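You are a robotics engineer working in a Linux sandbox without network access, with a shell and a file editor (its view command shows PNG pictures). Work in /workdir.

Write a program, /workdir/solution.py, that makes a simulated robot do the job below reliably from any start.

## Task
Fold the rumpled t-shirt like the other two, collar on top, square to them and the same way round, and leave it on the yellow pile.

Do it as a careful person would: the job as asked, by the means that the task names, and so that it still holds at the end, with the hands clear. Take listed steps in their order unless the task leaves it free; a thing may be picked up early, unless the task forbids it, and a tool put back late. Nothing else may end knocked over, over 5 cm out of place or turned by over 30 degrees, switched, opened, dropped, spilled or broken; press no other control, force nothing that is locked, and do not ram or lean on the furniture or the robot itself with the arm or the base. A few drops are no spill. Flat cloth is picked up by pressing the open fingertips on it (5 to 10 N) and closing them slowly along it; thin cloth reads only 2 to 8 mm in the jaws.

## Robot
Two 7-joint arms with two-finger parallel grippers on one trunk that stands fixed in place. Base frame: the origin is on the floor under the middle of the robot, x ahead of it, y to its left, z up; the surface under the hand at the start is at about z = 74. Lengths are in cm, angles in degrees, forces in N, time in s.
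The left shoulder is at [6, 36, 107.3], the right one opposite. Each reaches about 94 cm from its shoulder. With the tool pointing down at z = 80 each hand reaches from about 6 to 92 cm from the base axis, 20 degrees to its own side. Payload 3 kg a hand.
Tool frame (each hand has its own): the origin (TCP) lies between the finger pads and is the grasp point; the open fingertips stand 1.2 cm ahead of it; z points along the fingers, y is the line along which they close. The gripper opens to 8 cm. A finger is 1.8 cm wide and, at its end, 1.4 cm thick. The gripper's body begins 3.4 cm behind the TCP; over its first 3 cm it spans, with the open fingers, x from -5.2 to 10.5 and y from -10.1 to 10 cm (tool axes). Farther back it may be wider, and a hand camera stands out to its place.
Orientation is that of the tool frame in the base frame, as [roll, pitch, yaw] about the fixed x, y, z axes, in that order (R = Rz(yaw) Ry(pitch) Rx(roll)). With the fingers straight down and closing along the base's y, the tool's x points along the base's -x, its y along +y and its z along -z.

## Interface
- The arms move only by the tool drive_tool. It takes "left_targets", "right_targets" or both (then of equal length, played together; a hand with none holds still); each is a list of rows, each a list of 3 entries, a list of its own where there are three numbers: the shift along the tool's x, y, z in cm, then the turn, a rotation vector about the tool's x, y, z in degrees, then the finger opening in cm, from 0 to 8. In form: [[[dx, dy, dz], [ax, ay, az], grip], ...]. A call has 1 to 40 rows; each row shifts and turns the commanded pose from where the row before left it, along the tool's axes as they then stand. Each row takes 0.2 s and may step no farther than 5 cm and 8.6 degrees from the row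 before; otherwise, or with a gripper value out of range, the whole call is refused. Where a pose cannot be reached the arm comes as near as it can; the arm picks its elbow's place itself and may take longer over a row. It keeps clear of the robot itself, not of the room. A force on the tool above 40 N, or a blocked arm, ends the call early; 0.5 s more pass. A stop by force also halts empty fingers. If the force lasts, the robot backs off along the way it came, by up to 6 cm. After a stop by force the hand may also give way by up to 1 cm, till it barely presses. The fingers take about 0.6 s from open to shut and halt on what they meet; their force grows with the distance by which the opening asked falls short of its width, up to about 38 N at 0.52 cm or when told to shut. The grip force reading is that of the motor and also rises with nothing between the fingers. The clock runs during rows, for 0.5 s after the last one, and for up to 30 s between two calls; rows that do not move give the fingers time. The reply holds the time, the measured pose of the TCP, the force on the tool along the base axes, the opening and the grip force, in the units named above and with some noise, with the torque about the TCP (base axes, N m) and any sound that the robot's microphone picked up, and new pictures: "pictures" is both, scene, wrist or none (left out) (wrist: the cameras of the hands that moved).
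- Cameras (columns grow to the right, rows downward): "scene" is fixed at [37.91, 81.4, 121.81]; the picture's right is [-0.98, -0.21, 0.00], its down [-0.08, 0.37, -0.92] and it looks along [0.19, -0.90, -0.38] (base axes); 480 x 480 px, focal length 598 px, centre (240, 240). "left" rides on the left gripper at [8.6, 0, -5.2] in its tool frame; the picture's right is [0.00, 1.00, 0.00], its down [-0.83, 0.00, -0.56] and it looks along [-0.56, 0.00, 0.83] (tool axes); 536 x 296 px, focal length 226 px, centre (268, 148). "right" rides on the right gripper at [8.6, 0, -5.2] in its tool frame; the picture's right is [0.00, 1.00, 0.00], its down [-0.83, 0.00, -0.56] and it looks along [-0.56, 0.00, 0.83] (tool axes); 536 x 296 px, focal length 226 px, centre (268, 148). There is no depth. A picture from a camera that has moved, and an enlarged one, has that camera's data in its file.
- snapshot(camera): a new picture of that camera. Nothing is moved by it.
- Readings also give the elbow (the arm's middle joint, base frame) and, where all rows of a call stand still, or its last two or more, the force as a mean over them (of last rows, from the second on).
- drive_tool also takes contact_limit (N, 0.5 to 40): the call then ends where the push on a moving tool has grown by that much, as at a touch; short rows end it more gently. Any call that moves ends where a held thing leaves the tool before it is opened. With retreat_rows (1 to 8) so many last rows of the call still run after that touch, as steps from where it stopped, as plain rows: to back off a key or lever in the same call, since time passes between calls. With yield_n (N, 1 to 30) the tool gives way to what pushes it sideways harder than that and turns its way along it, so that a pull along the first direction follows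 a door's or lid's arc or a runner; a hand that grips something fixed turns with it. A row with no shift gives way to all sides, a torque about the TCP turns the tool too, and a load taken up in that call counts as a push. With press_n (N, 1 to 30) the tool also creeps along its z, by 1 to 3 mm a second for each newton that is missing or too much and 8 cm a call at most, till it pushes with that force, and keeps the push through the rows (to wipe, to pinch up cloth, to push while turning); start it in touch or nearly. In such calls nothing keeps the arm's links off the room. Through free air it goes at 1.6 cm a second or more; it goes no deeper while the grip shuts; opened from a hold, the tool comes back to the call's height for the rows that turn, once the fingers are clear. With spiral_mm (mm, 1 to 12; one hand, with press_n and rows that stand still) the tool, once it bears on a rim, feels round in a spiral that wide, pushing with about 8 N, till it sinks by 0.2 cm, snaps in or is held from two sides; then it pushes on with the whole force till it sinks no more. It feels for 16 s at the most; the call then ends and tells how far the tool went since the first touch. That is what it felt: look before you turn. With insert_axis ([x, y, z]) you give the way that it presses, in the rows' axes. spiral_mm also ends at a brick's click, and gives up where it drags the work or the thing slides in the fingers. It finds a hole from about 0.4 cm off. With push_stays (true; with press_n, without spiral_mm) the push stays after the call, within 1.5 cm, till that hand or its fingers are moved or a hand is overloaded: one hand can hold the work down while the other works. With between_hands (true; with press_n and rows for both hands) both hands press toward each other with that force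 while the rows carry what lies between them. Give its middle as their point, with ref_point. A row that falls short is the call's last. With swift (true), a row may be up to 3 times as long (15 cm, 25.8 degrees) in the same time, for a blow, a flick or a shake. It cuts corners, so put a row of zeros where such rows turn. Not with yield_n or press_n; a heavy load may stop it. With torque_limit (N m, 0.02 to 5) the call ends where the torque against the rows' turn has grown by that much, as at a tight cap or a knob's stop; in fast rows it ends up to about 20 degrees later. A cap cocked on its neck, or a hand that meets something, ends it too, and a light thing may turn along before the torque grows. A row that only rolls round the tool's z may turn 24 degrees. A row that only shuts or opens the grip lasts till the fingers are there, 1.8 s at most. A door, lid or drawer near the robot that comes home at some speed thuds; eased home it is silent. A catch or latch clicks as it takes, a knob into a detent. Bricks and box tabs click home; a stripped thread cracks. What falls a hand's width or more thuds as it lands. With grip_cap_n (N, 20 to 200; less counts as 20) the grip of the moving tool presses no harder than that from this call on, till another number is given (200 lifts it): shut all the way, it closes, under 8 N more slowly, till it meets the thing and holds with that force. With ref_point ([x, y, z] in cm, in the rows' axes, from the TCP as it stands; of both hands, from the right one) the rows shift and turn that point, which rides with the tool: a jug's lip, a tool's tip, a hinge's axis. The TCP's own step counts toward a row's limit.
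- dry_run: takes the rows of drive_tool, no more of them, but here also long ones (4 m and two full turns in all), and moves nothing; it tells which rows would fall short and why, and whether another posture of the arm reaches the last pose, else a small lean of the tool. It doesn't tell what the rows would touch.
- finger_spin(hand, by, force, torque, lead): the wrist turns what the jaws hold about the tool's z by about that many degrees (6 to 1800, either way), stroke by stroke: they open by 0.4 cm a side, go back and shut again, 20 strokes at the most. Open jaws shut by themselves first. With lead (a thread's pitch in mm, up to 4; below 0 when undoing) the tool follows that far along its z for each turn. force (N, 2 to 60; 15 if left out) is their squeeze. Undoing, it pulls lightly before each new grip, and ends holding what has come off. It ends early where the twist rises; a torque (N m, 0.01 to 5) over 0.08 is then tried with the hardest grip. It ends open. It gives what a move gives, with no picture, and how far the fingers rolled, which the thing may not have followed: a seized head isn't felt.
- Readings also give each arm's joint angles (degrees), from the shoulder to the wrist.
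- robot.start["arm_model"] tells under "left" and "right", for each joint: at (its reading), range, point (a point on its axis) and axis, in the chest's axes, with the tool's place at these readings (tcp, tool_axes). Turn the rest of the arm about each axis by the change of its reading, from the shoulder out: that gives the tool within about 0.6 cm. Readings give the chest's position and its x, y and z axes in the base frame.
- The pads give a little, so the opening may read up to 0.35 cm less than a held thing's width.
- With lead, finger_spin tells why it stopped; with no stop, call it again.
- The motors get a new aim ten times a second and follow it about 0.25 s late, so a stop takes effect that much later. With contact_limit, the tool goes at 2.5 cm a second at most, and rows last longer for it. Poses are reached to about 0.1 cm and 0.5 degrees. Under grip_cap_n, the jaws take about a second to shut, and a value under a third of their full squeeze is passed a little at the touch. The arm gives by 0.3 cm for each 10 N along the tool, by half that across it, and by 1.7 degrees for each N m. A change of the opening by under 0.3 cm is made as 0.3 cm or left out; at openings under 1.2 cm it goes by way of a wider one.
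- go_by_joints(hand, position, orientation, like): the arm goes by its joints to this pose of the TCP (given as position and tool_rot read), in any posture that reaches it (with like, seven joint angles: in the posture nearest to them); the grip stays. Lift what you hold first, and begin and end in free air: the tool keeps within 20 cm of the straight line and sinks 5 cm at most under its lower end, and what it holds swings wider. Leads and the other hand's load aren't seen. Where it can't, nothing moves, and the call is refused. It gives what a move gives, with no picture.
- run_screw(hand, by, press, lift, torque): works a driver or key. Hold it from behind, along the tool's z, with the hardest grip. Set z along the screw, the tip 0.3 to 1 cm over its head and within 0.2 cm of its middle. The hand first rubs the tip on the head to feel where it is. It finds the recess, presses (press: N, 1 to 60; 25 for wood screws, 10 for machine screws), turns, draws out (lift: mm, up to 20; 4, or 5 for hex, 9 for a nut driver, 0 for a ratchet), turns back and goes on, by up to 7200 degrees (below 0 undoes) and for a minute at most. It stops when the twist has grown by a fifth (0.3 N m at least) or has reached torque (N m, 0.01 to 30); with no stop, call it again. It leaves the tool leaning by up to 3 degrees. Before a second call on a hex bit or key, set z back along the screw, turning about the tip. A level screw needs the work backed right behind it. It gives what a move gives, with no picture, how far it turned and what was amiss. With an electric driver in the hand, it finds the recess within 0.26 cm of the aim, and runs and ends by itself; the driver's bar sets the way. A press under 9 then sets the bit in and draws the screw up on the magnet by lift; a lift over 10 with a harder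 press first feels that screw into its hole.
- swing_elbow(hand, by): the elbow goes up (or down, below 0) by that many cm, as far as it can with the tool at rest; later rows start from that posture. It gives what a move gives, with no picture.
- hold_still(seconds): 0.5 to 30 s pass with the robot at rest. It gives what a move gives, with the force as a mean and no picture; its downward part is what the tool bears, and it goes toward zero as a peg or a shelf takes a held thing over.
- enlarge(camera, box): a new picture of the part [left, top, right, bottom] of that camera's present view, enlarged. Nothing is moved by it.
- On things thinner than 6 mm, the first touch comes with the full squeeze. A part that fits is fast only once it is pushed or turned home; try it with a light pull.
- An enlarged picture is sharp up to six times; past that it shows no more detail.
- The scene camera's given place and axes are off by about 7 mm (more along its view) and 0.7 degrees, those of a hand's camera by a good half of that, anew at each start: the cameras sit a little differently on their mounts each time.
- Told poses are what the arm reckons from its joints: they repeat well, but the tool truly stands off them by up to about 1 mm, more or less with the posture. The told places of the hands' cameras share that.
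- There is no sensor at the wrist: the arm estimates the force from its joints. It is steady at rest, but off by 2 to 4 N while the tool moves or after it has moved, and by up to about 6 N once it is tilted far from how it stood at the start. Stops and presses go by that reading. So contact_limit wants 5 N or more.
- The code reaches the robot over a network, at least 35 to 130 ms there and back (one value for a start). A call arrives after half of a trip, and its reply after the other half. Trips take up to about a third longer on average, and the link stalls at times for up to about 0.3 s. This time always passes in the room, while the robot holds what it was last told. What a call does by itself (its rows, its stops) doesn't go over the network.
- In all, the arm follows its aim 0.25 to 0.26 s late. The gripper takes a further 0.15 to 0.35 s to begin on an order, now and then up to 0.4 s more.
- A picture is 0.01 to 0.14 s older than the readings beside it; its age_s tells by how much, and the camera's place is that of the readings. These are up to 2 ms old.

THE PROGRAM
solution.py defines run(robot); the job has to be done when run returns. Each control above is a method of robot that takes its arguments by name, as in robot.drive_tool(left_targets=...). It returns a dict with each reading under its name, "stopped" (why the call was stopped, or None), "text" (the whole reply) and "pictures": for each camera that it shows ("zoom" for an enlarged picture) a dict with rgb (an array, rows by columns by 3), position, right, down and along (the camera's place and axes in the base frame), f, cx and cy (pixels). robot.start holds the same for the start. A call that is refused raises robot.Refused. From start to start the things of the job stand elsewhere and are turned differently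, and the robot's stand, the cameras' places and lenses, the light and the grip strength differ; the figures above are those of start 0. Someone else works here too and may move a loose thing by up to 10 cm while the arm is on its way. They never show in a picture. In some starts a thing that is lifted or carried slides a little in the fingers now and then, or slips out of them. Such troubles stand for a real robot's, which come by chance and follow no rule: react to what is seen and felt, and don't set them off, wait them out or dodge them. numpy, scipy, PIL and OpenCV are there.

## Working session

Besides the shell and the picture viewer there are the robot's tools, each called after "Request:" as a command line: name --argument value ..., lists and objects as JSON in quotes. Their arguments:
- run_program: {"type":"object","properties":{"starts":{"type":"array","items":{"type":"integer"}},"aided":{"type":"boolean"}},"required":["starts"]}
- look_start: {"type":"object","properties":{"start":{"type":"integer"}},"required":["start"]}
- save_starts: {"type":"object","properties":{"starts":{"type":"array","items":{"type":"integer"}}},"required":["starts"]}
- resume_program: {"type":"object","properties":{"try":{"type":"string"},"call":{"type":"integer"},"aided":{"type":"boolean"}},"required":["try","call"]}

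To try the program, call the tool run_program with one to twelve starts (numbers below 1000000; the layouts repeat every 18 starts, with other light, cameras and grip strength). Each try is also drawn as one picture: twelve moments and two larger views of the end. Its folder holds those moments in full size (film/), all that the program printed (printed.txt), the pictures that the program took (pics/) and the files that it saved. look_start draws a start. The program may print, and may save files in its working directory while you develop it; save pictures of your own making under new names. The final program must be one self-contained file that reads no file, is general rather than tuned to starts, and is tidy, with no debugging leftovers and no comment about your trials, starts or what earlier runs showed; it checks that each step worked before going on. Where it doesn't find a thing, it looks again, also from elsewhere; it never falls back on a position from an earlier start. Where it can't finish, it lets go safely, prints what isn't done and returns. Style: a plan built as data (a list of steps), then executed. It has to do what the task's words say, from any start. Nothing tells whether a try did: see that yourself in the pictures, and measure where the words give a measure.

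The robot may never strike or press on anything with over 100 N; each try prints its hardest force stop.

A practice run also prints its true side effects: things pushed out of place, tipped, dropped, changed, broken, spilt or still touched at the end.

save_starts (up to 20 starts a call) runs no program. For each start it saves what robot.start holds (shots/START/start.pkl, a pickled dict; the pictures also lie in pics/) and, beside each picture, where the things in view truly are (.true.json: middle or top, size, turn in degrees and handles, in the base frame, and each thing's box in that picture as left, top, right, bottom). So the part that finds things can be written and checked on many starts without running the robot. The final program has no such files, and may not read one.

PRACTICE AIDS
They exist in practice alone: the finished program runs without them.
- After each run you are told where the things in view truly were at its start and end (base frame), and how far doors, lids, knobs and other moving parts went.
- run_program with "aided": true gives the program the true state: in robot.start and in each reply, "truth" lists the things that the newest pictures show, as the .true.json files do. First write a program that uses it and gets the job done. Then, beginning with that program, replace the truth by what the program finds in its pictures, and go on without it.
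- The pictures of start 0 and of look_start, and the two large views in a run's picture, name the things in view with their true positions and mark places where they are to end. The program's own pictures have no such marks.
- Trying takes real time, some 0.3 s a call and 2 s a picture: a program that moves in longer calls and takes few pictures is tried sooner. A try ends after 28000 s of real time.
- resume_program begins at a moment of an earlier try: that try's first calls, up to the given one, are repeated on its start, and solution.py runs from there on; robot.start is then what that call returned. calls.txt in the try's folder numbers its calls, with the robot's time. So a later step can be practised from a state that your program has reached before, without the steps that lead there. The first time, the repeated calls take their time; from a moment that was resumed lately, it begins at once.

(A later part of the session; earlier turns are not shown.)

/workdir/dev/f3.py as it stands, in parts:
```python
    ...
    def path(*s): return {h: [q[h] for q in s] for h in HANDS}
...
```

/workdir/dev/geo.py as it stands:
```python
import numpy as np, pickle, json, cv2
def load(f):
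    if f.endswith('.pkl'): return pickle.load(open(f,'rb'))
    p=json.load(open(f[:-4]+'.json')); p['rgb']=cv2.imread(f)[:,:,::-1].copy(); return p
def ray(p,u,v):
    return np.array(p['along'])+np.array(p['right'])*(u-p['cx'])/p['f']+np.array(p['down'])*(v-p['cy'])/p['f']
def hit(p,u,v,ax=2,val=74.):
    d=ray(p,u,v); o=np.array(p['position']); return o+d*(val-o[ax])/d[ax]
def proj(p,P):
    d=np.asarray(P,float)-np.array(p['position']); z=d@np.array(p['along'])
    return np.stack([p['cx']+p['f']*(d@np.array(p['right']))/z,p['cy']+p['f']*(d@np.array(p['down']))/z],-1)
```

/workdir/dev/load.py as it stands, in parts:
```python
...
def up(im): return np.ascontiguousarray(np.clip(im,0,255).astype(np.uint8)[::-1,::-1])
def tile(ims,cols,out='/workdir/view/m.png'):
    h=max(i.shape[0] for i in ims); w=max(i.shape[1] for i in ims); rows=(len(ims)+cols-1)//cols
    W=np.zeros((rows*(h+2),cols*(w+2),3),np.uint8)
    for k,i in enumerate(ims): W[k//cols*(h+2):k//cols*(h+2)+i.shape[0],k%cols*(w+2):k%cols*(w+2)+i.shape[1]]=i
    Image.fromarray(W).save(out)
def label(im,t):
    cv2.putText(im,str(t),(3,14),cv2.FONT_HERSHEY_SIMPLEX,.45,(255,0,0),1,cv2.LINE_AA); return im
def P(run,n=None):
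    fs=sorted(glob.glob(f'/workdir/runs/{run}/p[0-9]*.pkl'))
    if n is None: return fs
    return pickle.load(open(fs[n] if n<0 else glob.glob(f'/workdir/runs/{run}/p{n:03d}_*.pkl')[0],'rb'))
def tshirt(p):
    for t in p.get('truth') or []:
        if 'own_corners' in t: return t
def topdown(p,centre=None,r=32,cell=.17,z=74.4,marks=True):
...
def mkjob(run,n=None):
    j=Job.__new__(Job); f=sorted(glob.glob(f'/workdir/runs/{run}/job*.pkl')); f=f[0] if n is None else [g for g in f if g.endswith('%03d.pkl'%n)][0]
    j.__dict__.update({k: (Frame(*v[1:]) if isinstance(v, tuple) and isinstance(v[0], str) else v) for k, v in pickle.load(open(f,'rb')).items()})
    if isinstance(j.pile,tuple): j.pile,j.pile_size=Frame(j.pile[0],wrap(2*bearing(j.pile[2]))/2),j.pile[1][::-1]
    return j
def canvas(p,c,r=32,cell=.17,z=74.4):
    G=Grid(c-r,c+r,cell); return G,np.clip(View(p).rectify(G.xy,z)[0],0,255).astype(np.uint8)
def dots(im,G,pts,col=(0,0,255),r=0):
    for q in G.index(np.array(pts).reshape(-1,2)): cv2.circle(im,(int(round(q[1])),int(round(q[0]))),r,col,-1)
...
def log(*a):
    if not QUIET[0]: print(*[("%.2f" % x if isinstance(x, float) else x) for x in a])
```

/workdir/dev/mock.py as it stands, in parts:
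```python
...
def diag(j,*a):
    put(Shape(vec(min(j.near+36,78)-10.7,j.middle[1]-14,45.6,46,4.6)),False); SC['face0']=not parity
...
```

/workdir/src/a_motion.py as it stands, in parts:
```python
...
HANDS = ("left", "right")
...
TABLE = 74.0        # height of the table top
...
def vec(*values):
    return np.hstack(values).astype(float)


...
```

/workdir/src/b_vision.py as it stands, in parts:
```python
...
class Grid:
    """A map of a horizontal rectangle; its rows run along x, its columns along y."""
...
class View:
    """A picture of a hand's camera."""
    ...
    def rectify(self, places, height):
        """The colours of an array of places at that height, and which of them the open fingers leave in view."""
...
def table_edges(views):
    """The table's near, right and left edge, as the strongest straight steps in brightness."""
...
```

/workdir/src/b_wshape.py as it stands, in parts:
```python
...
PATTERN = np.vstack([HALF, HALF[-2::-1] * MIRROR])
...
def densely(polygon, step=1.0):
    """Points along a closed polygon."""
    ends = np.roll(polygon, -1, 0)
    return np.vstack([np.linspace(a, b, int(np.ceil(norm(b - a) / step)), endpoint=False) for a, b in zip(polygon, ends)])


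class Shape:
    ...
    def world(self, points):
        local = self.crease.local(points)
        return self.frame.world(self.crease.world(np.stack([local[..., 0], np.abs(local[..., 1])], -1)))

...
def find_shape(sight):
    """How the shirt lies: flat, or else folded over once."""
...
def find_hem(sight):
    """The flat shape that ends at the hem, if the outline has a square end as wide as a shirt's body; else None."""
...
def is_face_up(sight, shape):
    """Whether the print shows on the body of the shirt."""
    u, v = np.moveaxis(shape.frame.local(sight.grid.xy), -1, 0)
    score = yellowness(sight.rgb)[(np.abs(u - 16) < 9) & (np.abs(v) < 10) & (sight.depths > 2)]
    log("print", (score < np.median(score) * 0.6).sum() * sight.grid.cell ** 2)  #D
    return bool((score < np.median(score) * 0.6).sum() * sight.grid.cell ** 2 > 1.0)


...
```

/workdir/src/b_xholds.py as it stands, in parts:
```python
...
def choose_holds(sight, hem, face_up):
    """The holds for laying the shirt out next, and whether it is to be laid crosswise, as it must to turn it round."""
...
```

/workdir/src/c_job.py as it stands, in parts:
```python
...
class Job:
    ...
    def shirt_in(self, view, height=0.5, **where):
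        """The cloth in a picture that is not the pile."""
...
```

View /workdir/view/m.png

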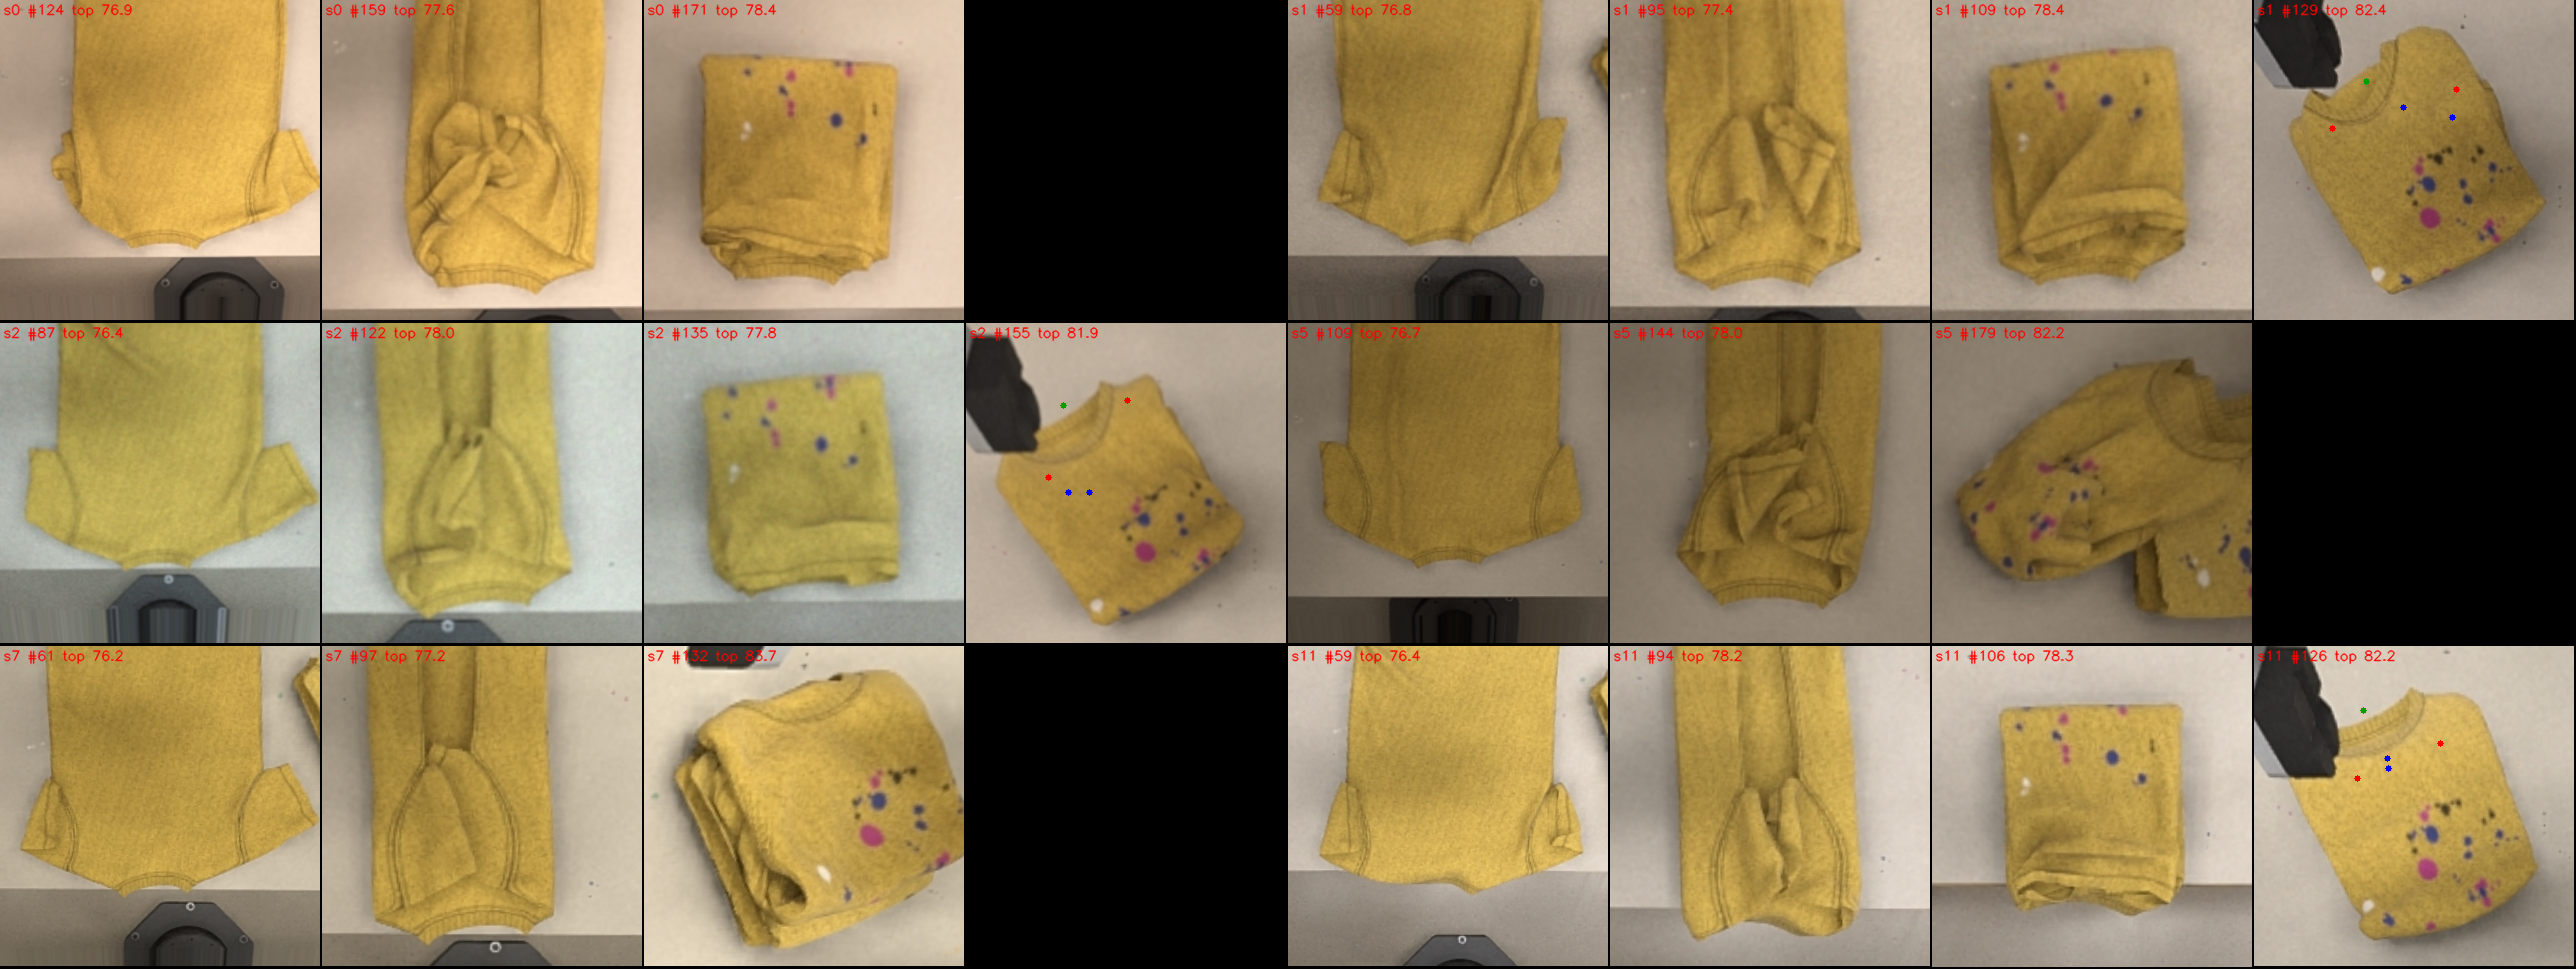

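```bash
cd /workdir && for s in 5 7; do echo == $s; grep -A22 'STEP lay the shirt on the pile' runs/032_start$s/log.txt | cut -c1-260; done; sed -n '118,128p' runs/032_start7/calls.txt | cut -c1-400; echo; grep -A28 'STEP spread the shirt #53' runs/032_start3/log.txt | cut -c1-250
```

```text
== 5
STEP lay the shirt on the pile #158 276.40
   TRUE #160 [[36.6, 6.4, 77.6], [36.3, 0.9, 77.2], [42.1, -0.2, 76.2], [43.8, 7.5, 76.4]] neck [31.4, 3.2, 74.2] open 0.29 top 79.10
PEEK #160 left
   TRUE #161 [[36.6, 6.4, 77.6], [36.3, 0.9, 77.2], [42.1, -0.2, 76.2], [43.8, 7.5, 76.4]] neck [31.4, 3.2, 74.2] open 0.29 top 79.10
PEEK #161 right
edge shift [array([-0.8, -0.6]), array([-1.8,  0.4])]
   touch #164 t 284.60 l [53.89, 7.8, 76.29] Fz2.0 w4.6 g0.1 r [51.61, -5.01, 76.01] Fz2.6 w4.55 g0.1
   hold #165 t 287.10 l [51.66, 8.01, 77.42] Fz-0.5 w0.66 g17.6 r [49.32, -4.9, 77.16] Fz-0.7 w0.75 g19.4
   hold #167 t 292.80 l [61.43, -25.71, 104.37] Fz0.3 w0.66 g17.3 r [62.76, -38.99, 104.37] Fz-1.6 w0.75 g19.1
   TRUE #168 [[60.5, -30.1, 87.5], [59.2, -35.9, 87.4], [60.8, -35.6, 91.4], [60.7, -28.8, 91.3]] neck [64.3, -34.2, 80.9] open 0.09 top 105.60
PEEK #168 hang 10.49 0.00
   !! #169 ['left hand out of reach, approached as far as the arm can: row 9 (row 9: the arm would meet the other arm; short by 1.3 cm and 0.0 degrees)']
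SETBACK #169 Setback('a move did not arrive: out of reach')
   !! #170 ['stopped in row 4 (left hand): the held thing left the tool; the commanded pose is now the measured one']
   !! #171 ['right hand out of reach, approached as far as the arm can: row 6 (row 6: the arm would meet the other arm; short by 0.9 cm and 0.0 degrees)', 'stopped in row 7 (left hand): the force on the tool passed its limit at 50 N (the readings are from afte
STEP check the size #176 307.20
   TRUE #179 [[55.9, -21.8, 75.4], [51.2, -24.3, 77.5], [51.9, -22.4, 76.3], [57.5, -21.4, 75.9]] neck [59.9, -31.2, 78.3] open 0.25 top 82.20
SHOW #179 313.90
measure -14.74 [23.6 16.4] width 8.97 sides [-3.1 -6.5] [2.1 3.9]
SETBACK #179 Undone('the sides are not folded straight')
STEP find the shirt and the pile #182 316.90
== 7
STEP lay the shirt on the pile #112 181.00
   TRUE #114 [[38.1, 16.1, 75.8], [39.6, 10.4, 75.9], [46.1, 19.8, 75.1], [42.1, 14.5, 75.4]] neck [36.9, 11.7, 74.2] open 0.27 top 78.10
PEEK #114 left
   TRUE #115 [[38.1, 16.1, 75.8], [39.6, 10.4, 75.9], [46.1, 19.8, 75.1], [42.1, 14.5, 75.4]] neck [36.9, 11.7, 74.2] open 0.27 top 78.10
PEEK #115 right
edge shift [array([-0.1,  0.2]), array([-0.2,  0.2])]
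   touch #118 t 189.00 l [56.5, 20.73, 76.48] Fz1.8 w4.55 g0.0 r [56.7, 6.85, 76.25] Fz2.4 w4.58 g0.0
   hold #119 t 191.50 l [54.31, 20.71, 77.71] Fz-0.5 w0.64 g11.9 r [54.43, 6.82, 77.44] Fz-0.1 w0.74 g19.5
   !! #122 ['left hand out of reach, approached as far as the arm can: row 1']
   hold #122 t 196.90 l [67.87, -9.58, 103.99] Fz1.5 w0.64 g12.3 r [73.4, -22.05, 104.07] Fz-2.3 w0.71 g18.4
   TRUE #123 [[68.0, -11.7, 84.2], [71.0, -21.0, 85.1], [69.4, -10.5, 91.2], [70.6, -15.8, 88.0]] neck [73.7, -17.7, 82.5] open 0.09 top 105.10
PEEK #123 hang 10.28 0.00
   !! #124 ['left hand out of reach, approached as far as the arm can: row 10 (row 10: the arm would meet the other arm; short by 2.5 cm and 0.0 degrees)']
SETBACK #124 Setback('a move did not arrive: out of reach')
   !! #125 ['stopped in row 4 (left hand): the held thing left the tool; the commanded pose is now the measured one']
STEP check the size #130 206.60
   TRUE #132 [[66.1, -11.3, 78.3], [69.4, -21.8, 78.3], [63.8, -13.0, 80.1], [67.0, -18.0, 79.0]] neck [73.7, -17.9, 76.3] open 0.27 top 83.70
SHOW #132 209.10
measure 23.63 [19.9  3.1] width 2.51 sides [-0.3 -0. ] [0.7 0. ]
SETBACK #132 Undone('the sides are not folded straight')
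STEP find the shirt and the pile #135 211.90
118 189.0 s drive_tool
119 191.5 s drive_tool
120 193.3 s drive_tool
121 195.9 s drive_tool
122 196.9 s swing_elbow
123 197.0 s snapshot
124 199.6 s drive_tool
125 200.7 s drive_tool
126 201.4 s drive_tool
127 202.2 s drive_tool
128 203.5 s drive_tool

STEP spread the shirt #53 80.60
   TRUE #55 [[72.1, -40.8, 75.2], [54.7, -18.8, 74.9], [71.4, 11.9, 74.5], [48.2, -19.0, 74.7]] neck [61.1, 3.4, 74.2] open 0.56 top 76.40
SHOW #55 pick
   touch #57 t 89.10 l [73.49, 9.07, 75.74] Fz1.1 w3.56 g0.1 r [60.92, -39.91, 95.12] Fz1.5 w8.0 g0.1
   hold #58 t 91.50 l [73.44, 9.08, 76.88] Fz-1.3 w0.44 g5.9 r [60.94, -39.92, 95.1] Fz1.5 w8.0 g0.0
   hold #59 t 92.90 l [73.44, 9.06, 76.96] Fz-1.2 w0.32 g34.7 r [60.93, -39.92, 95.11] Fz1.6 w8.0 g0.0
   !! #60 ['stopped in row 10 (left hand): the force on the tool passed its limit at 40 N (the readings are from after the stop); the commanded pose is now the measured one']
SETBACK #60 Setback('a move did not arrive: stopped in row 10 (left hand): the force on the tool passed its limit at 40 N (the readings are from after the stop); the commanded pose is now the measured one')
   !! #61 ['left hand out of reach, approached as far as the arm can: row 2 (row 2: the arm is stretched; short by 0.8 cm and 0.0 degrees)', 'stopped in row 2 (left hand): the arm was blocked (hand on something outside); the commanded pose is now the
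   !! #63 ['stopped in row 1 (left hand): the arm was blocked (hand on something outside); the commanded pose is now the measured one']
STEP spread the shirt #64 100.30
   TRUE #66 [[73.5, 44.1, 0.7], [88.5, 20.6, 2.6], [84.5, 20.0, 0.5], [70.0, 20.6, 3.9]] neck [76.6, 9.3, 2.8] open 0.30 top 8.00
SETBACK #66 Undone('the shirt is not in view')
STEP find the shirt and the pile #69 105.90
   TRUE #71 [[73.5, 44.1, 0.7], [88.5, 20.6, 2.6], [84.5, 20.0, 0.5], [70.0, 20.6, 3.9]] neck [76.6, 9.3, 2.8] open 0.30 top 8.00
   TRUE #72 [[73.5, 44.1, 0.7], [88.5, 20.6, 2.6], [84.5, 20.0, 0.5], [70.0, 20.6, 3.9]] neck [76.6, 9.3, 2.8] open 0.30 top 8.00
   TRUE #75 [[73.5, 44.1, 0.7], [88.5, 20.6, 2.6], [84.5, 20.0, 0.5], [70.0, 20.6, 3.9]] neck [76.6, 9.3, 2.8] open 0.30 top 8.00
   TRUE #76 [[73.5, 44.1, 0.7], [88.5, 20.6, 2.6], [84.5, 20.0, 0.5], [70.0, 20.6, 3.9]] neck [76.6, 9.3, 2.8] open 0.30 top 8.00
   TRUE #78 [[73.5, 44.1, 0.7], [88.5, 20.6, 2.6], [84.5, 20.0, 0.5], [70.0, 20.6, 3.9]] neck [76.6, 9.3, 2.8] open 0.30 top 8.00
   TRUE #79 [[73.5, 44.1, 0.7], [88.5, 20.6, 2.6], [84.5, 20.0, 0.5], [70.0, 20.6, 3.9]] neck [76.6, 9.3, 2.8] open 0.30 top 8.00
survey 35.20 -77.40 10.20 [ 56.5 -65.4] 25.56 [22.  20.6] [ 56.5 -65.4] bench [ 76.2 -14.3]
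STEP spread the shirt #79 114.40
   touch #81 t 121.50 l [47.08, 13.99, 124.11] Fz-0.7 w8.0 g0.1 r [56.46, -65.2, 79.21] Fz0.9 w3.6 g0.1
   hold #82 t 124.00 l [47.09, 13.97, 124.11] Fz0.2 w8.0 g0.0 r [56.38, -65.2, 80.55] Fz0.8 w0.0 g24.5
SETBACK #82 Setback('the right hand does not hold the shirt')
STEP spread the shirt #86 128.40
   touch #88 t 133.30 l [47.08, 13.98, 124.66] Fz-0.3 w5.0 g0.1 r [56.51, -65.34, 79.18] Fz1.7 w3.56 g0.0
   hold #89 t 135.80 l [47.1, 13.97, 124.65] Fz0.0 w5.0 g0.2 r [56.51, -65.34, 80.46] Fz1.2 w0.0 g26.8
SETBACK #89 Setback('the right hand does not hold the shirt')
```

View /workdir/runs/032_start3/film.png

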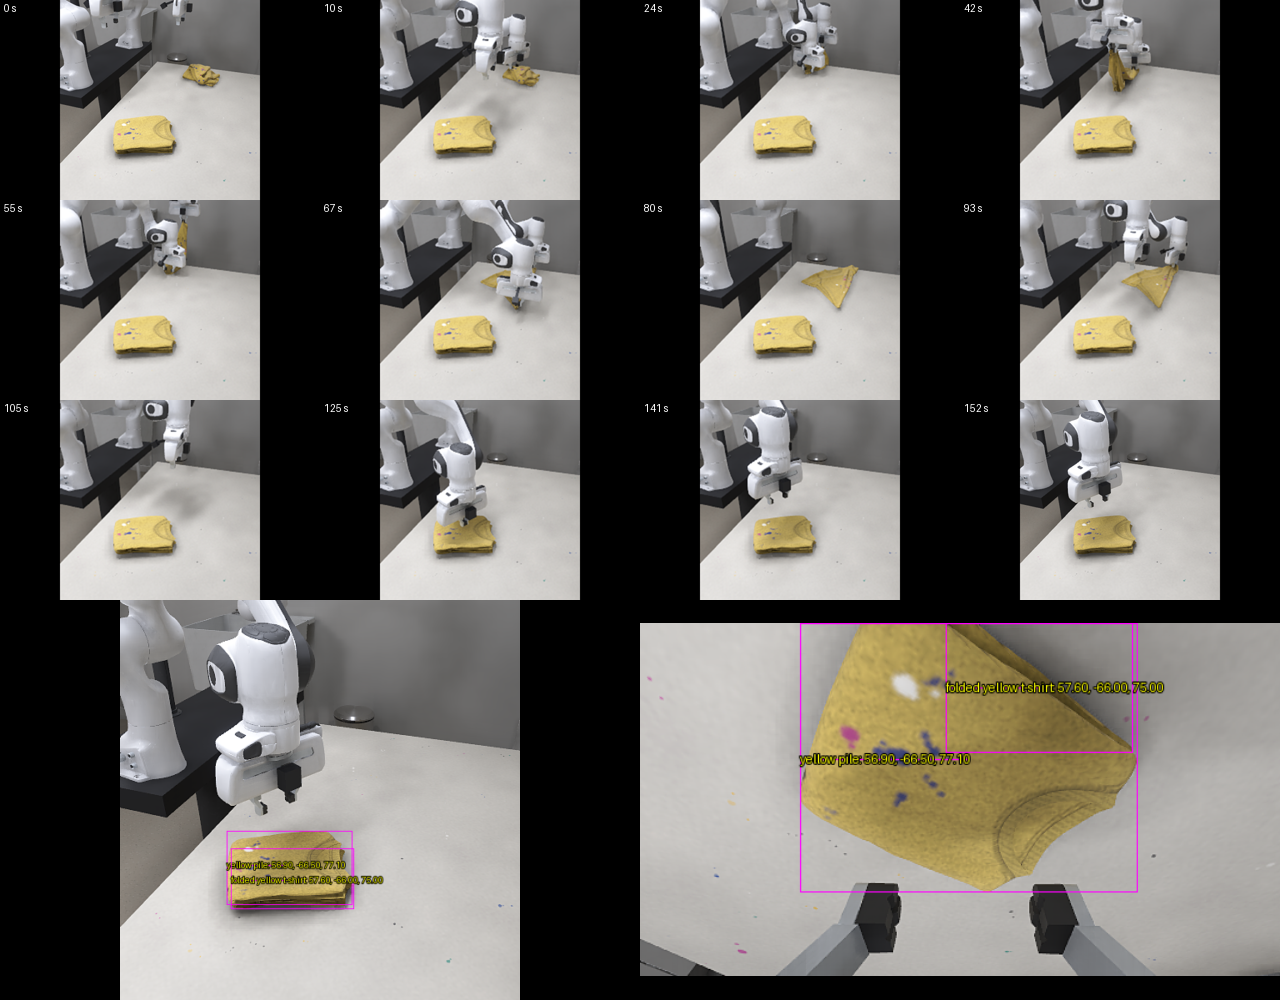

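```bash
cd /workdir && python3 - <<'E'
exec(open('/workdir/dev/load.py').read())
for n in (46,51,52,55,66,71):
    try: p=P('032_start3',n)
    except Exception as e: print(n,'-'); continue
    print(n,{k:v for k,v in p['state'].items() if 'position' in k or 'joint' in k or 'rot' in k or 'elbow' in k})
E
sed -n 53,67p runs/032_start3/calls.txt; ls runs/032_start3/film; grep -A8 'STEP find the shirt and the pile #49' runs/032_start3/log.txt
```

```text
46 {'left_position': [60.94, 30.57, 95.02], 'left_tool_rot': [-179.8, -0.1, -179.7], 'left_joint angles': [22.1, 10.2, -16.7, 125.2, 4.3, 45.2, 2.9], 'left_elbow': [19.3, 33.2, 136.99], 'right_position': [49.95, -15.98, 120.99], 'right_tool_rot': [-179.8, -15.8, -179.8], 'right_joint angles': [36.0, -4.3, -13.5, 100.9, 4.8, 98.0, 22.5], 'right_elbow': [11.68, -34.3, 139.41], "left joints allow a turn about the tool's z of": [210.0, -120.0], "right joints allow a turn about the tool's z of": [90.0, -230.0]}
51 -
52 {'left_position': [41.93, 24.95, 123.94], 'left_tool_rot': [179.9, -17.7, -180.0], 'left_joint angles': [26.3, -21.1, -9.5, 113.4, 2.0, 104.3, 18.2], 'left_elbow': [3.21, 38.9, 139.72], 'right_position': [42.01, -24.98, 123.88], 'right_tool_rot': [-179.9, -17.7, -179.9], 'right_joint angles': [30.1, -21.3, -12.6, 113.4, 1.1, 104.2, 19.0], 'right_elbow': [3.49, -39.52, 139.7], "left joints allow a turn about the tool's z of": [310.0, -110.0], "right joints allow a turn about the tool's z of": [100.0, -310.0]}
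55 {'left_position': [51.94, 12.31, 108.02], 'left_tool_rot': [179.8, -16.2, -179.9], 'left_joint angles': [29.3, 3.2, -4.6, 111.0, 6.9, 80.8, 22.8], 'left_elbow': [15.0, 31.71, 138.4], 'right_position': [60.93, -39.91, 95.1], 'right_tool_rot': [179.8, -0.2, 179.8], 'right_joint angles': [19.8, 10.3, -24.2, 125.5, 6.1, 45.4, -8.2], 'right_elbow': [19.41, -34.79, 136.99], "left joints allow a turn about the tool's z of": [230.0, -90.0], "right joints allow a turn about the tool's z of": [130.0, -200.0]}
66 {'left_position': [52.04, 0.09, 108.05], 'left_tool_rot': [-179.7, -16.0, 179.8], 'left_joint angles': [35.5, 13.9, -0.7, 97.1, 9.5, 82.3, 32.3], 'left_elbow': [18.7, 27.0, 136.01], 'right_position': [61.04, -39.93, 95.0], 'right_tool_rot': [-180.0, -0.1, 179.9], 'right_joint angles': [-1.7, 9.7, -2.4, 125.3, 0.6, 45.1, -4.4], 'right_elbow': [19.39, -36.69, 137.1], "left joints allow a turn about the tool's z of": [240.0, -90.0], "right joints allow a turn about the tool's z of": [120.0, -210.0]}
71 {'left_position': [42.03, 25.01, 124.03], 'left_tool_rot': [179.7, -18.0, 179.9], 'left_joint angles': [27.7, -20.8, -10.6, 112.9, 1.6, 104.8, 18.3], 'left_elbow': [3.51, 39.01, 139.69], 'right_position': [41.91, -25.06, 124.01], 'right_tool_rot': [180.0, -17.8, 180.0], 'right_joint angles': [4.4, -21.1, 7.9, 113.3, 6.5, 105.0, 12.2], 'right_elbow': [2.2, -35.19, 139.69], "left joints allow a turn about the tool's z of": [310.0, -110.0], "right joints allow a turn about the tool's z of": [110.0, -230.0]}
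53 80.8 s snapshot
54 84.0 s drive_tool
55 84.1 s snapshot
56 86.6 s drive_tool
57 89.1 s drive_tool
58 91.5 s drive_tool
59 92.9 s drive_tool
60 95.5 s drive_tool
61 96.5 s drive_tool
62 97.3 s drive_tool
63 99.0 s drive_tool
64 100.3 s drive_tool
65 102.9 s drive_tool
66 103.0 s snapshot
67 103.8 s drive_tool
00_0s.png
01_10s.png
02_24s.png
03_42s.png
04_55s.png
05_67s.png
06_80s.png
07_93s.png
08_105s.png
09_125s.png
10_141s.png
11_152s.png
STEP find the shirt and the pile #49 77.50
   TRUE #52 [[72.1, -40.8, 75.2], [54.7, -18.8, 74.9], [71.4, 11.9, 74.5], [48.2, -19.0, 74.7]] neck [61.1, 3.4, 74.2] open 0.56 top 76.40
   TRUE #53 [[72.1, -40.8, 75.2], [54.7, -18.8, 74.9], [71.4, 11.9, 74.5], [48.2, -19.0, 74.7]] neck [61.1, 3.4, 74.2] open 0.56 top 76.40
survey 70.80 -45.40 45.40 [ 56.8 -66.2] 26.16 [22.  18.4] [78.2 12.2] bench [103.8  -0.1]
STEP spread the shirt #53 80.60
   TRUE #55 [[72.1, -40.8, 75.2], [54.7, -18.8, 74.9], [71.4, 11.9, 74.5], [48.2, -19.0, 74.7]] neck [61.1, 3.4, 74.2] open 0.56 top 76.40
SHOW #55 pick
   touch #57 t 89.10 l [73.49, 9.07, 75.74] Fz1.1 w3.56 g0.1 r [60.92, -39.91, 95.12] Fz1.5 w8.0 g0.1
   hold #58 t 91.50 l [73.44, 9.08, 76.88] Fz-1.3 w0.44 g5.9 r [60.94, -39.92, 95.1] Fz1.5 w8.0 g0.0
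```

```bash
cd /workdir && python3 - <<'E'
exec(open('/workdir/dev/load.py').read())
ims=[]
for ns in ((2,3),(52,53)):
    vs=[View(P('032_start3',n)) for n in ns]
    print(table_edges(vs))
    for v in vs: ims.append(np.uint8(v.rgb))
    grid = Grid((16, -125), (110, 95), 0.4)
    for v in vs:
        rgb,seen=v.rectify(grid.xy,TABLE); rgb[~seen]*=.5; ims.append(up(rgb))
tile(ims,4)
E
grep -h '^survey' runs/032_start*/log.txt | cut -c1-60
```

```text
(np.float64(35.99999999999993), np.float64(-94.99999999999957), np.float64(10.600000000001927))
(np.float64(70.79999999999981), np.float64(-45.39999999999887), np.float64(45.40000000000242))
survey 30.00 -86.20 44.60 [ 51.7 -29.1] -30.82 [22.1 18.5] [
survey 30.00 -86.20 44.60 [ 51.7 -29.1] -30.51 [22.1 18.5] [
survey 30.40 -76.60 54.20 [ 54.7 -22.1] 28.61 [21.9 18.3] [6
survey 29.20 -93.00 35.40 [ 56.9 -43.1] 3.37 [22.  18.4] [66
survey 29.60 -93.00 35.40 [ 56.9 -43.1] 3.52 [22.  18.4] [56
survey 29.60 -93.00 35.00 [ 56.9 -43. ] 3.47 [22.  18.3] [58
survey 44.80 -81.40 49.40 [ 66.6 -28.8] 21.16 [22.2 18.5] [8
survey 40.40 -85.80 43.80 [ 55.5 -35.2] 4.40 [21.7 18. ] [73
survey 45.60 -91.80 39.40 [ 65.2 -33.3] -7.13 [22.2 18.3] [8
survey 45.60 -91.40 39.40 [ 65.2 -33.2] -7.88 [22.2 18.4] [6
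survey 35.20 -90.20 40.20 [ 63.4 -37.8] 32.95 [21.7 18.4] [7
survey 36.00 -95.00 10.60 [ 56.8 -66.2] 26.16 [22.  18.4] [6
survey 70.80 -45.40 45.40 [ 56.8 -66.2] 26.16 [22.  18.4] [7
survey 35.20 -77.40 10.20 [ 56.5 -65.4] 25.56 [22.  20.6] [ 
survey 26.00 -90.20 39.40 [ 51.7 -33.6] 6.23 [21.9 18.2] [64
survey 35.20 -71.40 59.00 [ 61.2 -20.1] 23.50 [21.6 18.1] [7
survey 40.40 -81.00 48.60 [ 63.2 -21.4] 9.87 [21.6 18. ] [77
survey 40.40 -81.00 49.00 [ 63.2 -21.4] 9.87 [21.6 18. ] [66
survey 40.40 -81.00 49.40 [ 63.2 -21.4] 9.87 [21.6 18. ] [70
survey 40.40 -86.60 43.80 [ 65.3 -31. ] 5.19 [22.  18.2] [75
```

View /workdir/view/m.png

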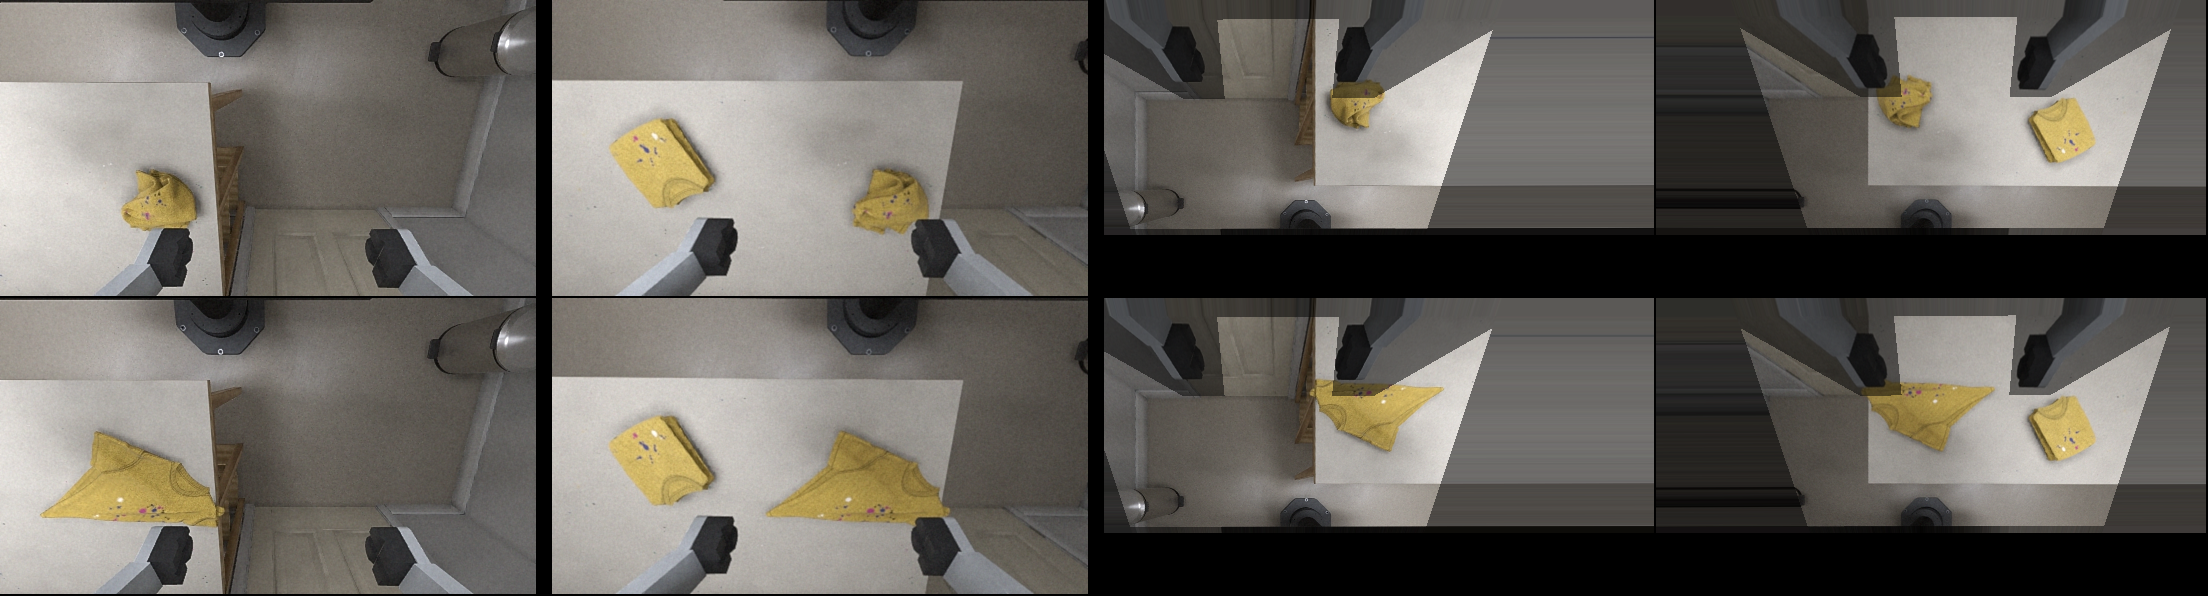

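```bash
cd /workdir && cat dev/fits.py; cat dev/peeks.py
```

```text
# fits.py RUN [tags] : hold choice on every overview of the lay_flat step
exec(open('/workdir/dev/load.py').read()); QUIET[0]=1
import time
def states(run):
    for d in sorted(glob.glob(f'/workdir/runs/{run}_*'),key=lambda d:int(d.split('start')[1])):
        r=os.path.basename(d); L=open(d+'/log.txt').read().split('\n')
        for i,l in enumerate(L):
            m=re.match(r'SHOW #(\d+) \d',l)
            if m and any(x.startswith('shape') for x in L[i+1:i+4]): yield r,int(m[1])
if __name__=='__main__':
  ims=[]; only=[a for a in sys.argv[2:]]
  for r,n in states(sys.argv[1]):
    tag='%s#%d'%(r.split('start')[1],n)
    if only and tag not in only: continue
    j=mkjob(r,n); p=P(r,n); s=j.shirt_in(View(p)); hem=find_hem(s); fu=hem and is_face_up(s,hem)
    G,im=canvas(p,s.points.mean(0),30,.2 if only else .25); txt=''
    if fu is False and j.lies_ready(s,hem): txt='READY'; dots(im,G,j.shirt.world(densely(PATTERN,.5)),(0,0,255))
    else:
      try:
        hs,turn=choose_holds(s,hem,fu); txt='%s %s'%(hs.up,'T'*turn)
        for h,c in zip(HANDS,((255,0,0),(0,150,0))): dots(im,G,hs.places[h],c,3)
      except Undone: txt='none'
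    ims.append(label(up(im),'%s %s %s'%(tag,txt,fu)))
  tile(ims,5 if only else 8)
exec(open('/workdir/dev/load.py').read())
r=sys.argv[1]; ims=[]
for l in open(f'/workdir/runs/{r}/log.txt'):
    m=re.match(r'(SHAPE|SHOW|PEEK) #(\d+) ?(.*)',l)
    if m:
        p=P(r,int(m[2]))
        if m[1]=='PEEK': im=np.ascontiguousarray(p['rgb'][:,68:468]) if p['rgb'].shape[1]>500 else cv2.resize(p['rgb'],(400,400))
        else:
            rad=float(sys.argv[3]) if len(sys.argv)>3 else 28; im=topdown(p,cell=rad/200,r=rad)
        ims.append(label(im,'#%s %s'%(m[2],m[3][:40])))
tile(ims,int(sys.argv[2]) if len(sys.argv)>2 else 4)
```

```bash
cd /workdir && cat > dev/diag.py <<'E'
# diag.py : every first overview after a spread, with the fitted shape
import sys; sys.argv=sys.argv[:1]+sys.argv[1:]
exec(open('/workdir/dev/load.py').read()); QUIET[0]=1
from multiprocessing import Pool
def cases(runs):
    for run in runs:
      for d in sorted(glob.glob(f'/workdir/runs/{run}_*'),key=lambda d:int(d.split('start')[1])):
        r=os.path.basename(d); L=open(d+'/log.txt').read().split('\n'); fresh=False; lens=[]
        for l in L:
            if l.startswith('STEP spread'): fresh=True; lens=[]
            if l.startswith('length'): lens.append('%.0f'%float(l.split()[1]))
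            m=re.match(r'SHOW #(\d+) \d',l)
            if m and fresh: fresh=False; yield r,int(m[1]),lens
def one(c):
    r,n,lens=c; j=mkjob(r,n); p=P(r,n); s=j.shirt_in(View(p)); sh=find_shape(s)
    G,im=canvas(p,s.points.mean(0),30,.2); dots(im,G,sh.world(densely(PATTERN,.7)),(0,0,255))
    t=tshirt(p)
    for q,c in zip(t['own_corners']+[t['neck']],[(255,0,0),(255,0,0),(0,200,255),(0,200,255),(0,160,0)]): dots(im,G,q[:2],c,3)
    hem=find_hem(s); fu=hem and is_face_up(s,hem)
    try:
        hs,turn=choose_holds(s,hem,fu); txt='%s%s'%(hs.up,'T'*turn)
        for h in HANDS: dots(im,G,hs.places[h],(0,0,0),3)
    except Undone: txt='none'
    return label(up(im[50:-50]),'%s#%d %s %.2f %s'%(r.replace('_start','/')[1:],n,','.join(lens),sh.match,txt))
if __name__=='__main__':
    with Pool(8) as p: ims=p.map(one,list(cases(sys.argv[1:])))
    tile(ims,6)
E
nproc; python3 dev/diag.py 027 028 032
```

```text
2
```

View /workdir/view/m.png

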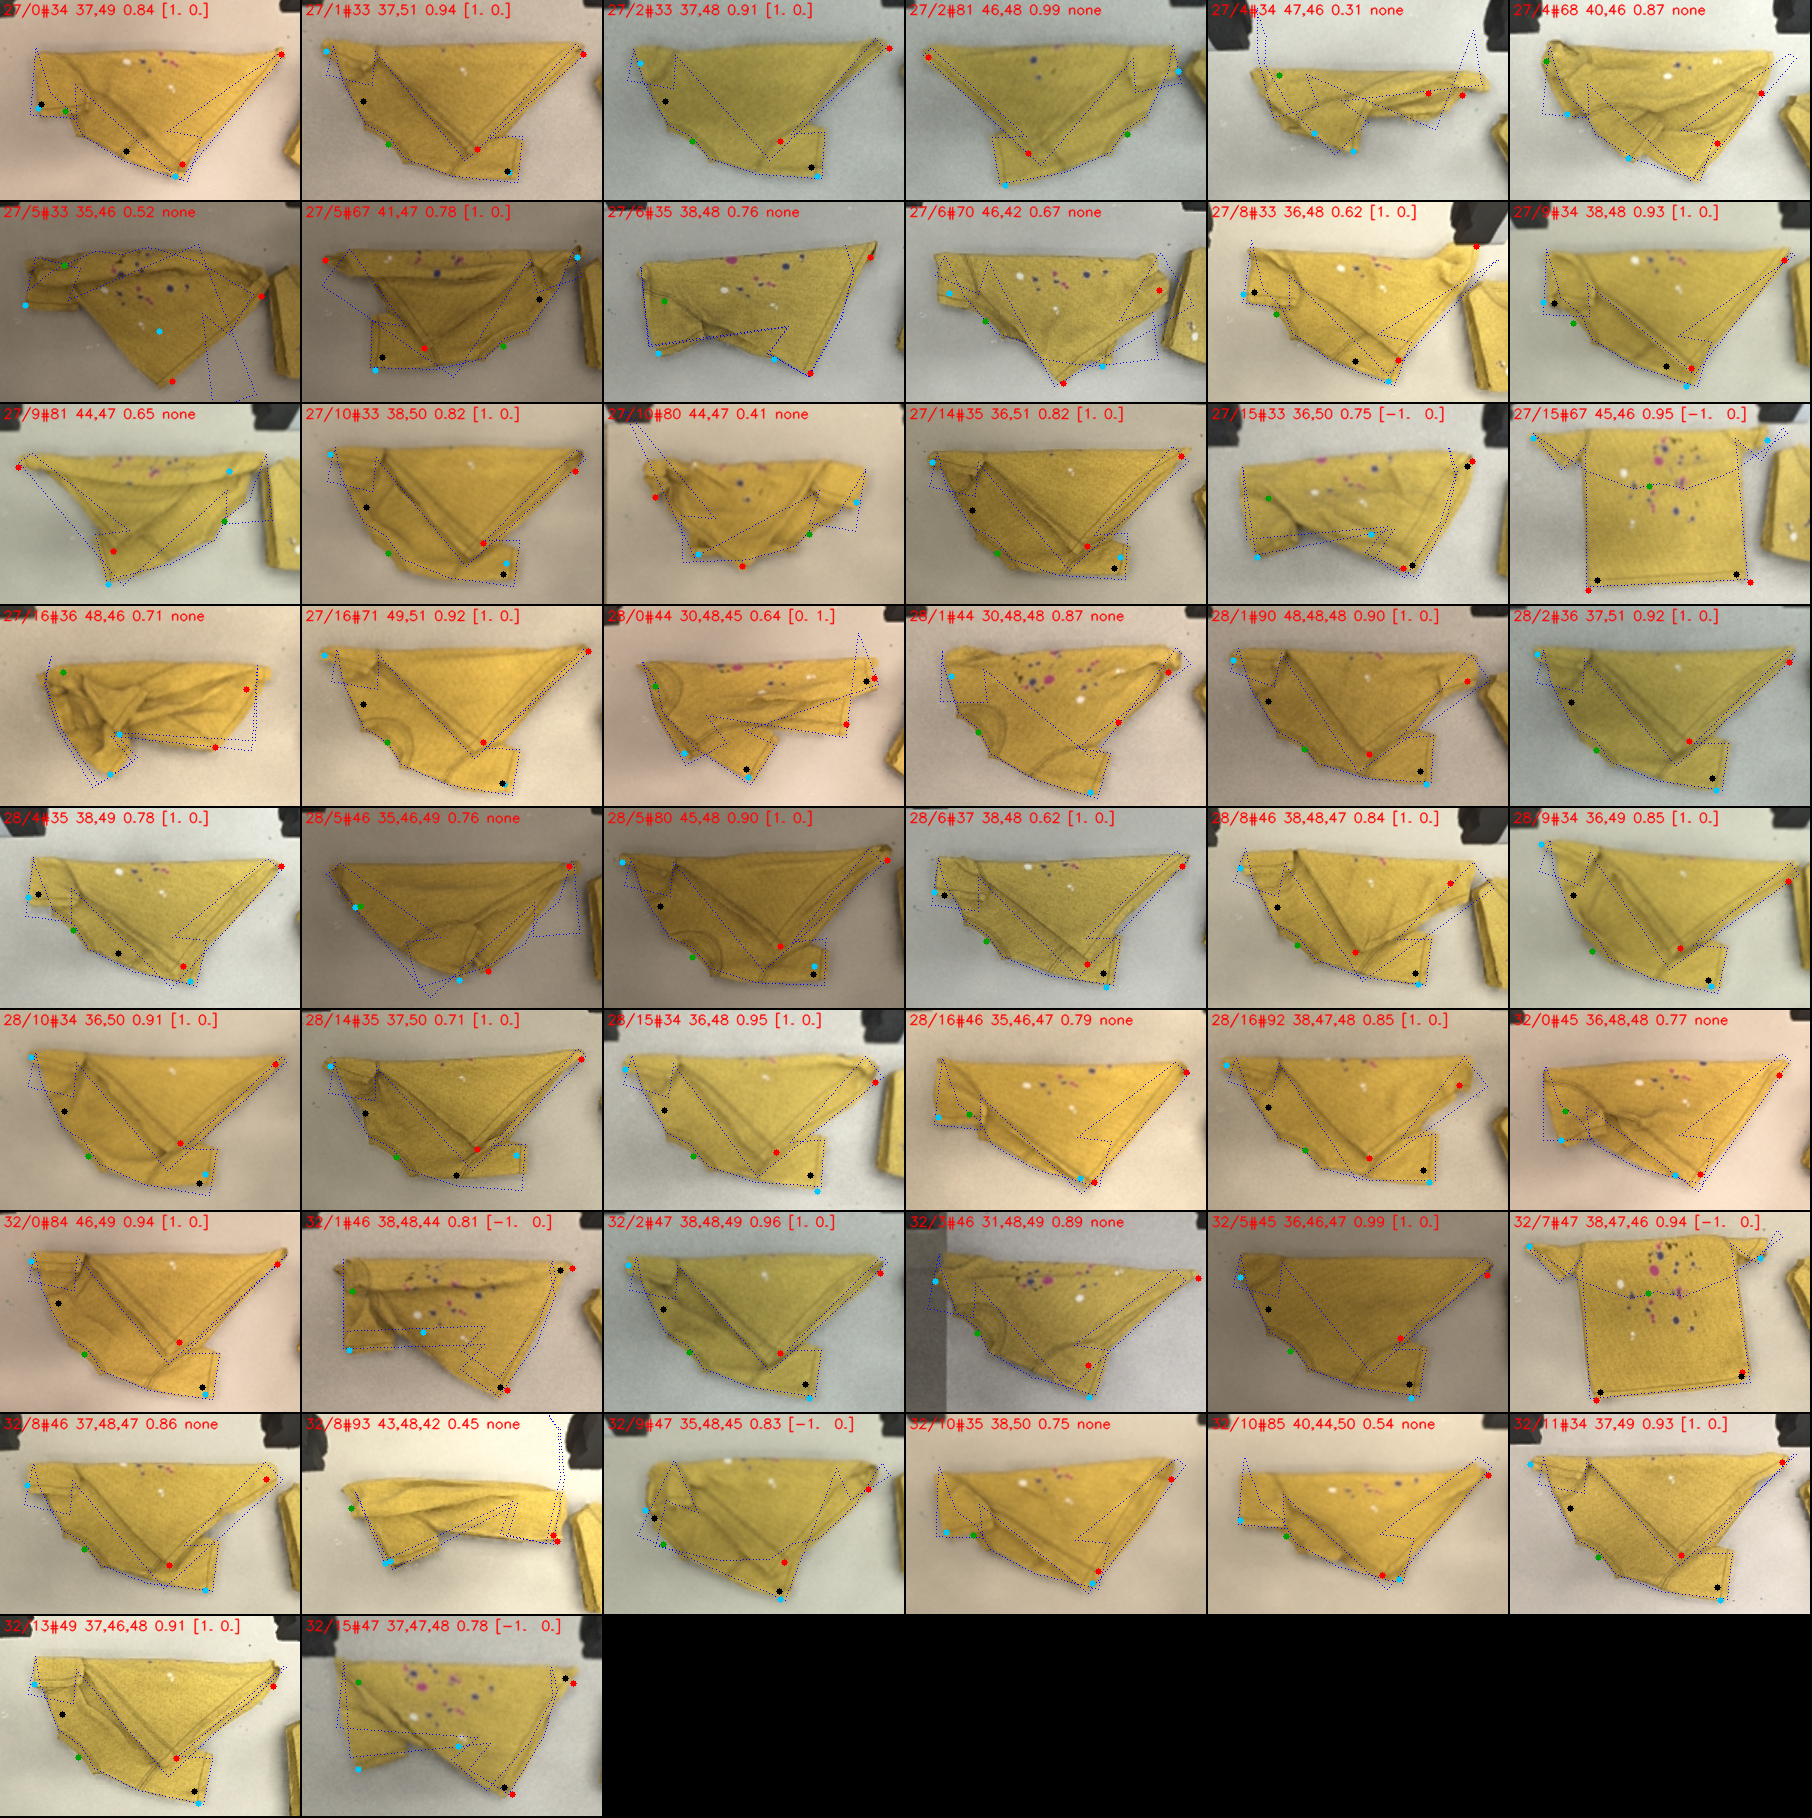

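```bash
cd /workdir && cat > dev/lows.py <<'E'
# lows.py RUN : hanging and laid-out views of each lowest-point step
exec(open('/workdir/dev/load.py').read()); QUIET[0]=1
ims=[]; turns=[int(a) for a in sys.argv[2].split(',')]
for d in sorted(glob.glob(f'/workdir/runs/{sys.argv[1]}_*'),key=lambda d:int(d.split('start')[1])):
    r=os.path.basename(d); L=open(d+'/log.txt').read().split('\n'); k=0; last=None
    for i,l in enumerate(L):
        if l.startswith('STEP spread'): k=0
        m=re.match(r'\s+TRUE #(\d+)',l)
        if m: last=int(m[1])
        if l.startswith('length'): k+=1; hang=last; ln=float(l.split()[1])
        m=re.match(r'LOW #(\d+)',l)
        if m and k in turns:
            p=P(r,int(m[1])); t=tshirt(p); st=p['state']
            hold=[x for x in L[i:i+8] if 'touch' in x]
            if not hold: continue
            hand='l' if 'left' in glob.glob(f'{d}/p{int(m[1]):03d}_*')[0] else 'r'
            at=vec(eval(re.search(r' %s (\[[^\]]*\])'%hand,hold[0])[1]))
            G,im=canvas(p,at[:2]+vec(0,-6 if hand=='l' else 6),16,.16)
            for q,c in zip(t['own_corners']+[t['neck']],[(255,0,0),(255,0,0),(0,200,255),(0,200,255),(0,160,0)]): dots(im,G,q[:2],c,3)
            dots(im,G,at[:2],(0,0,0),3)
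            ims.append(label(up(im),'%s#%s h%d %.1f'%(r.split('start')[1],m[1],k,ln)))
tile(ims,9)
E
python3 dev/lows.py 032 1,2,3
```

```text
(no output)
```

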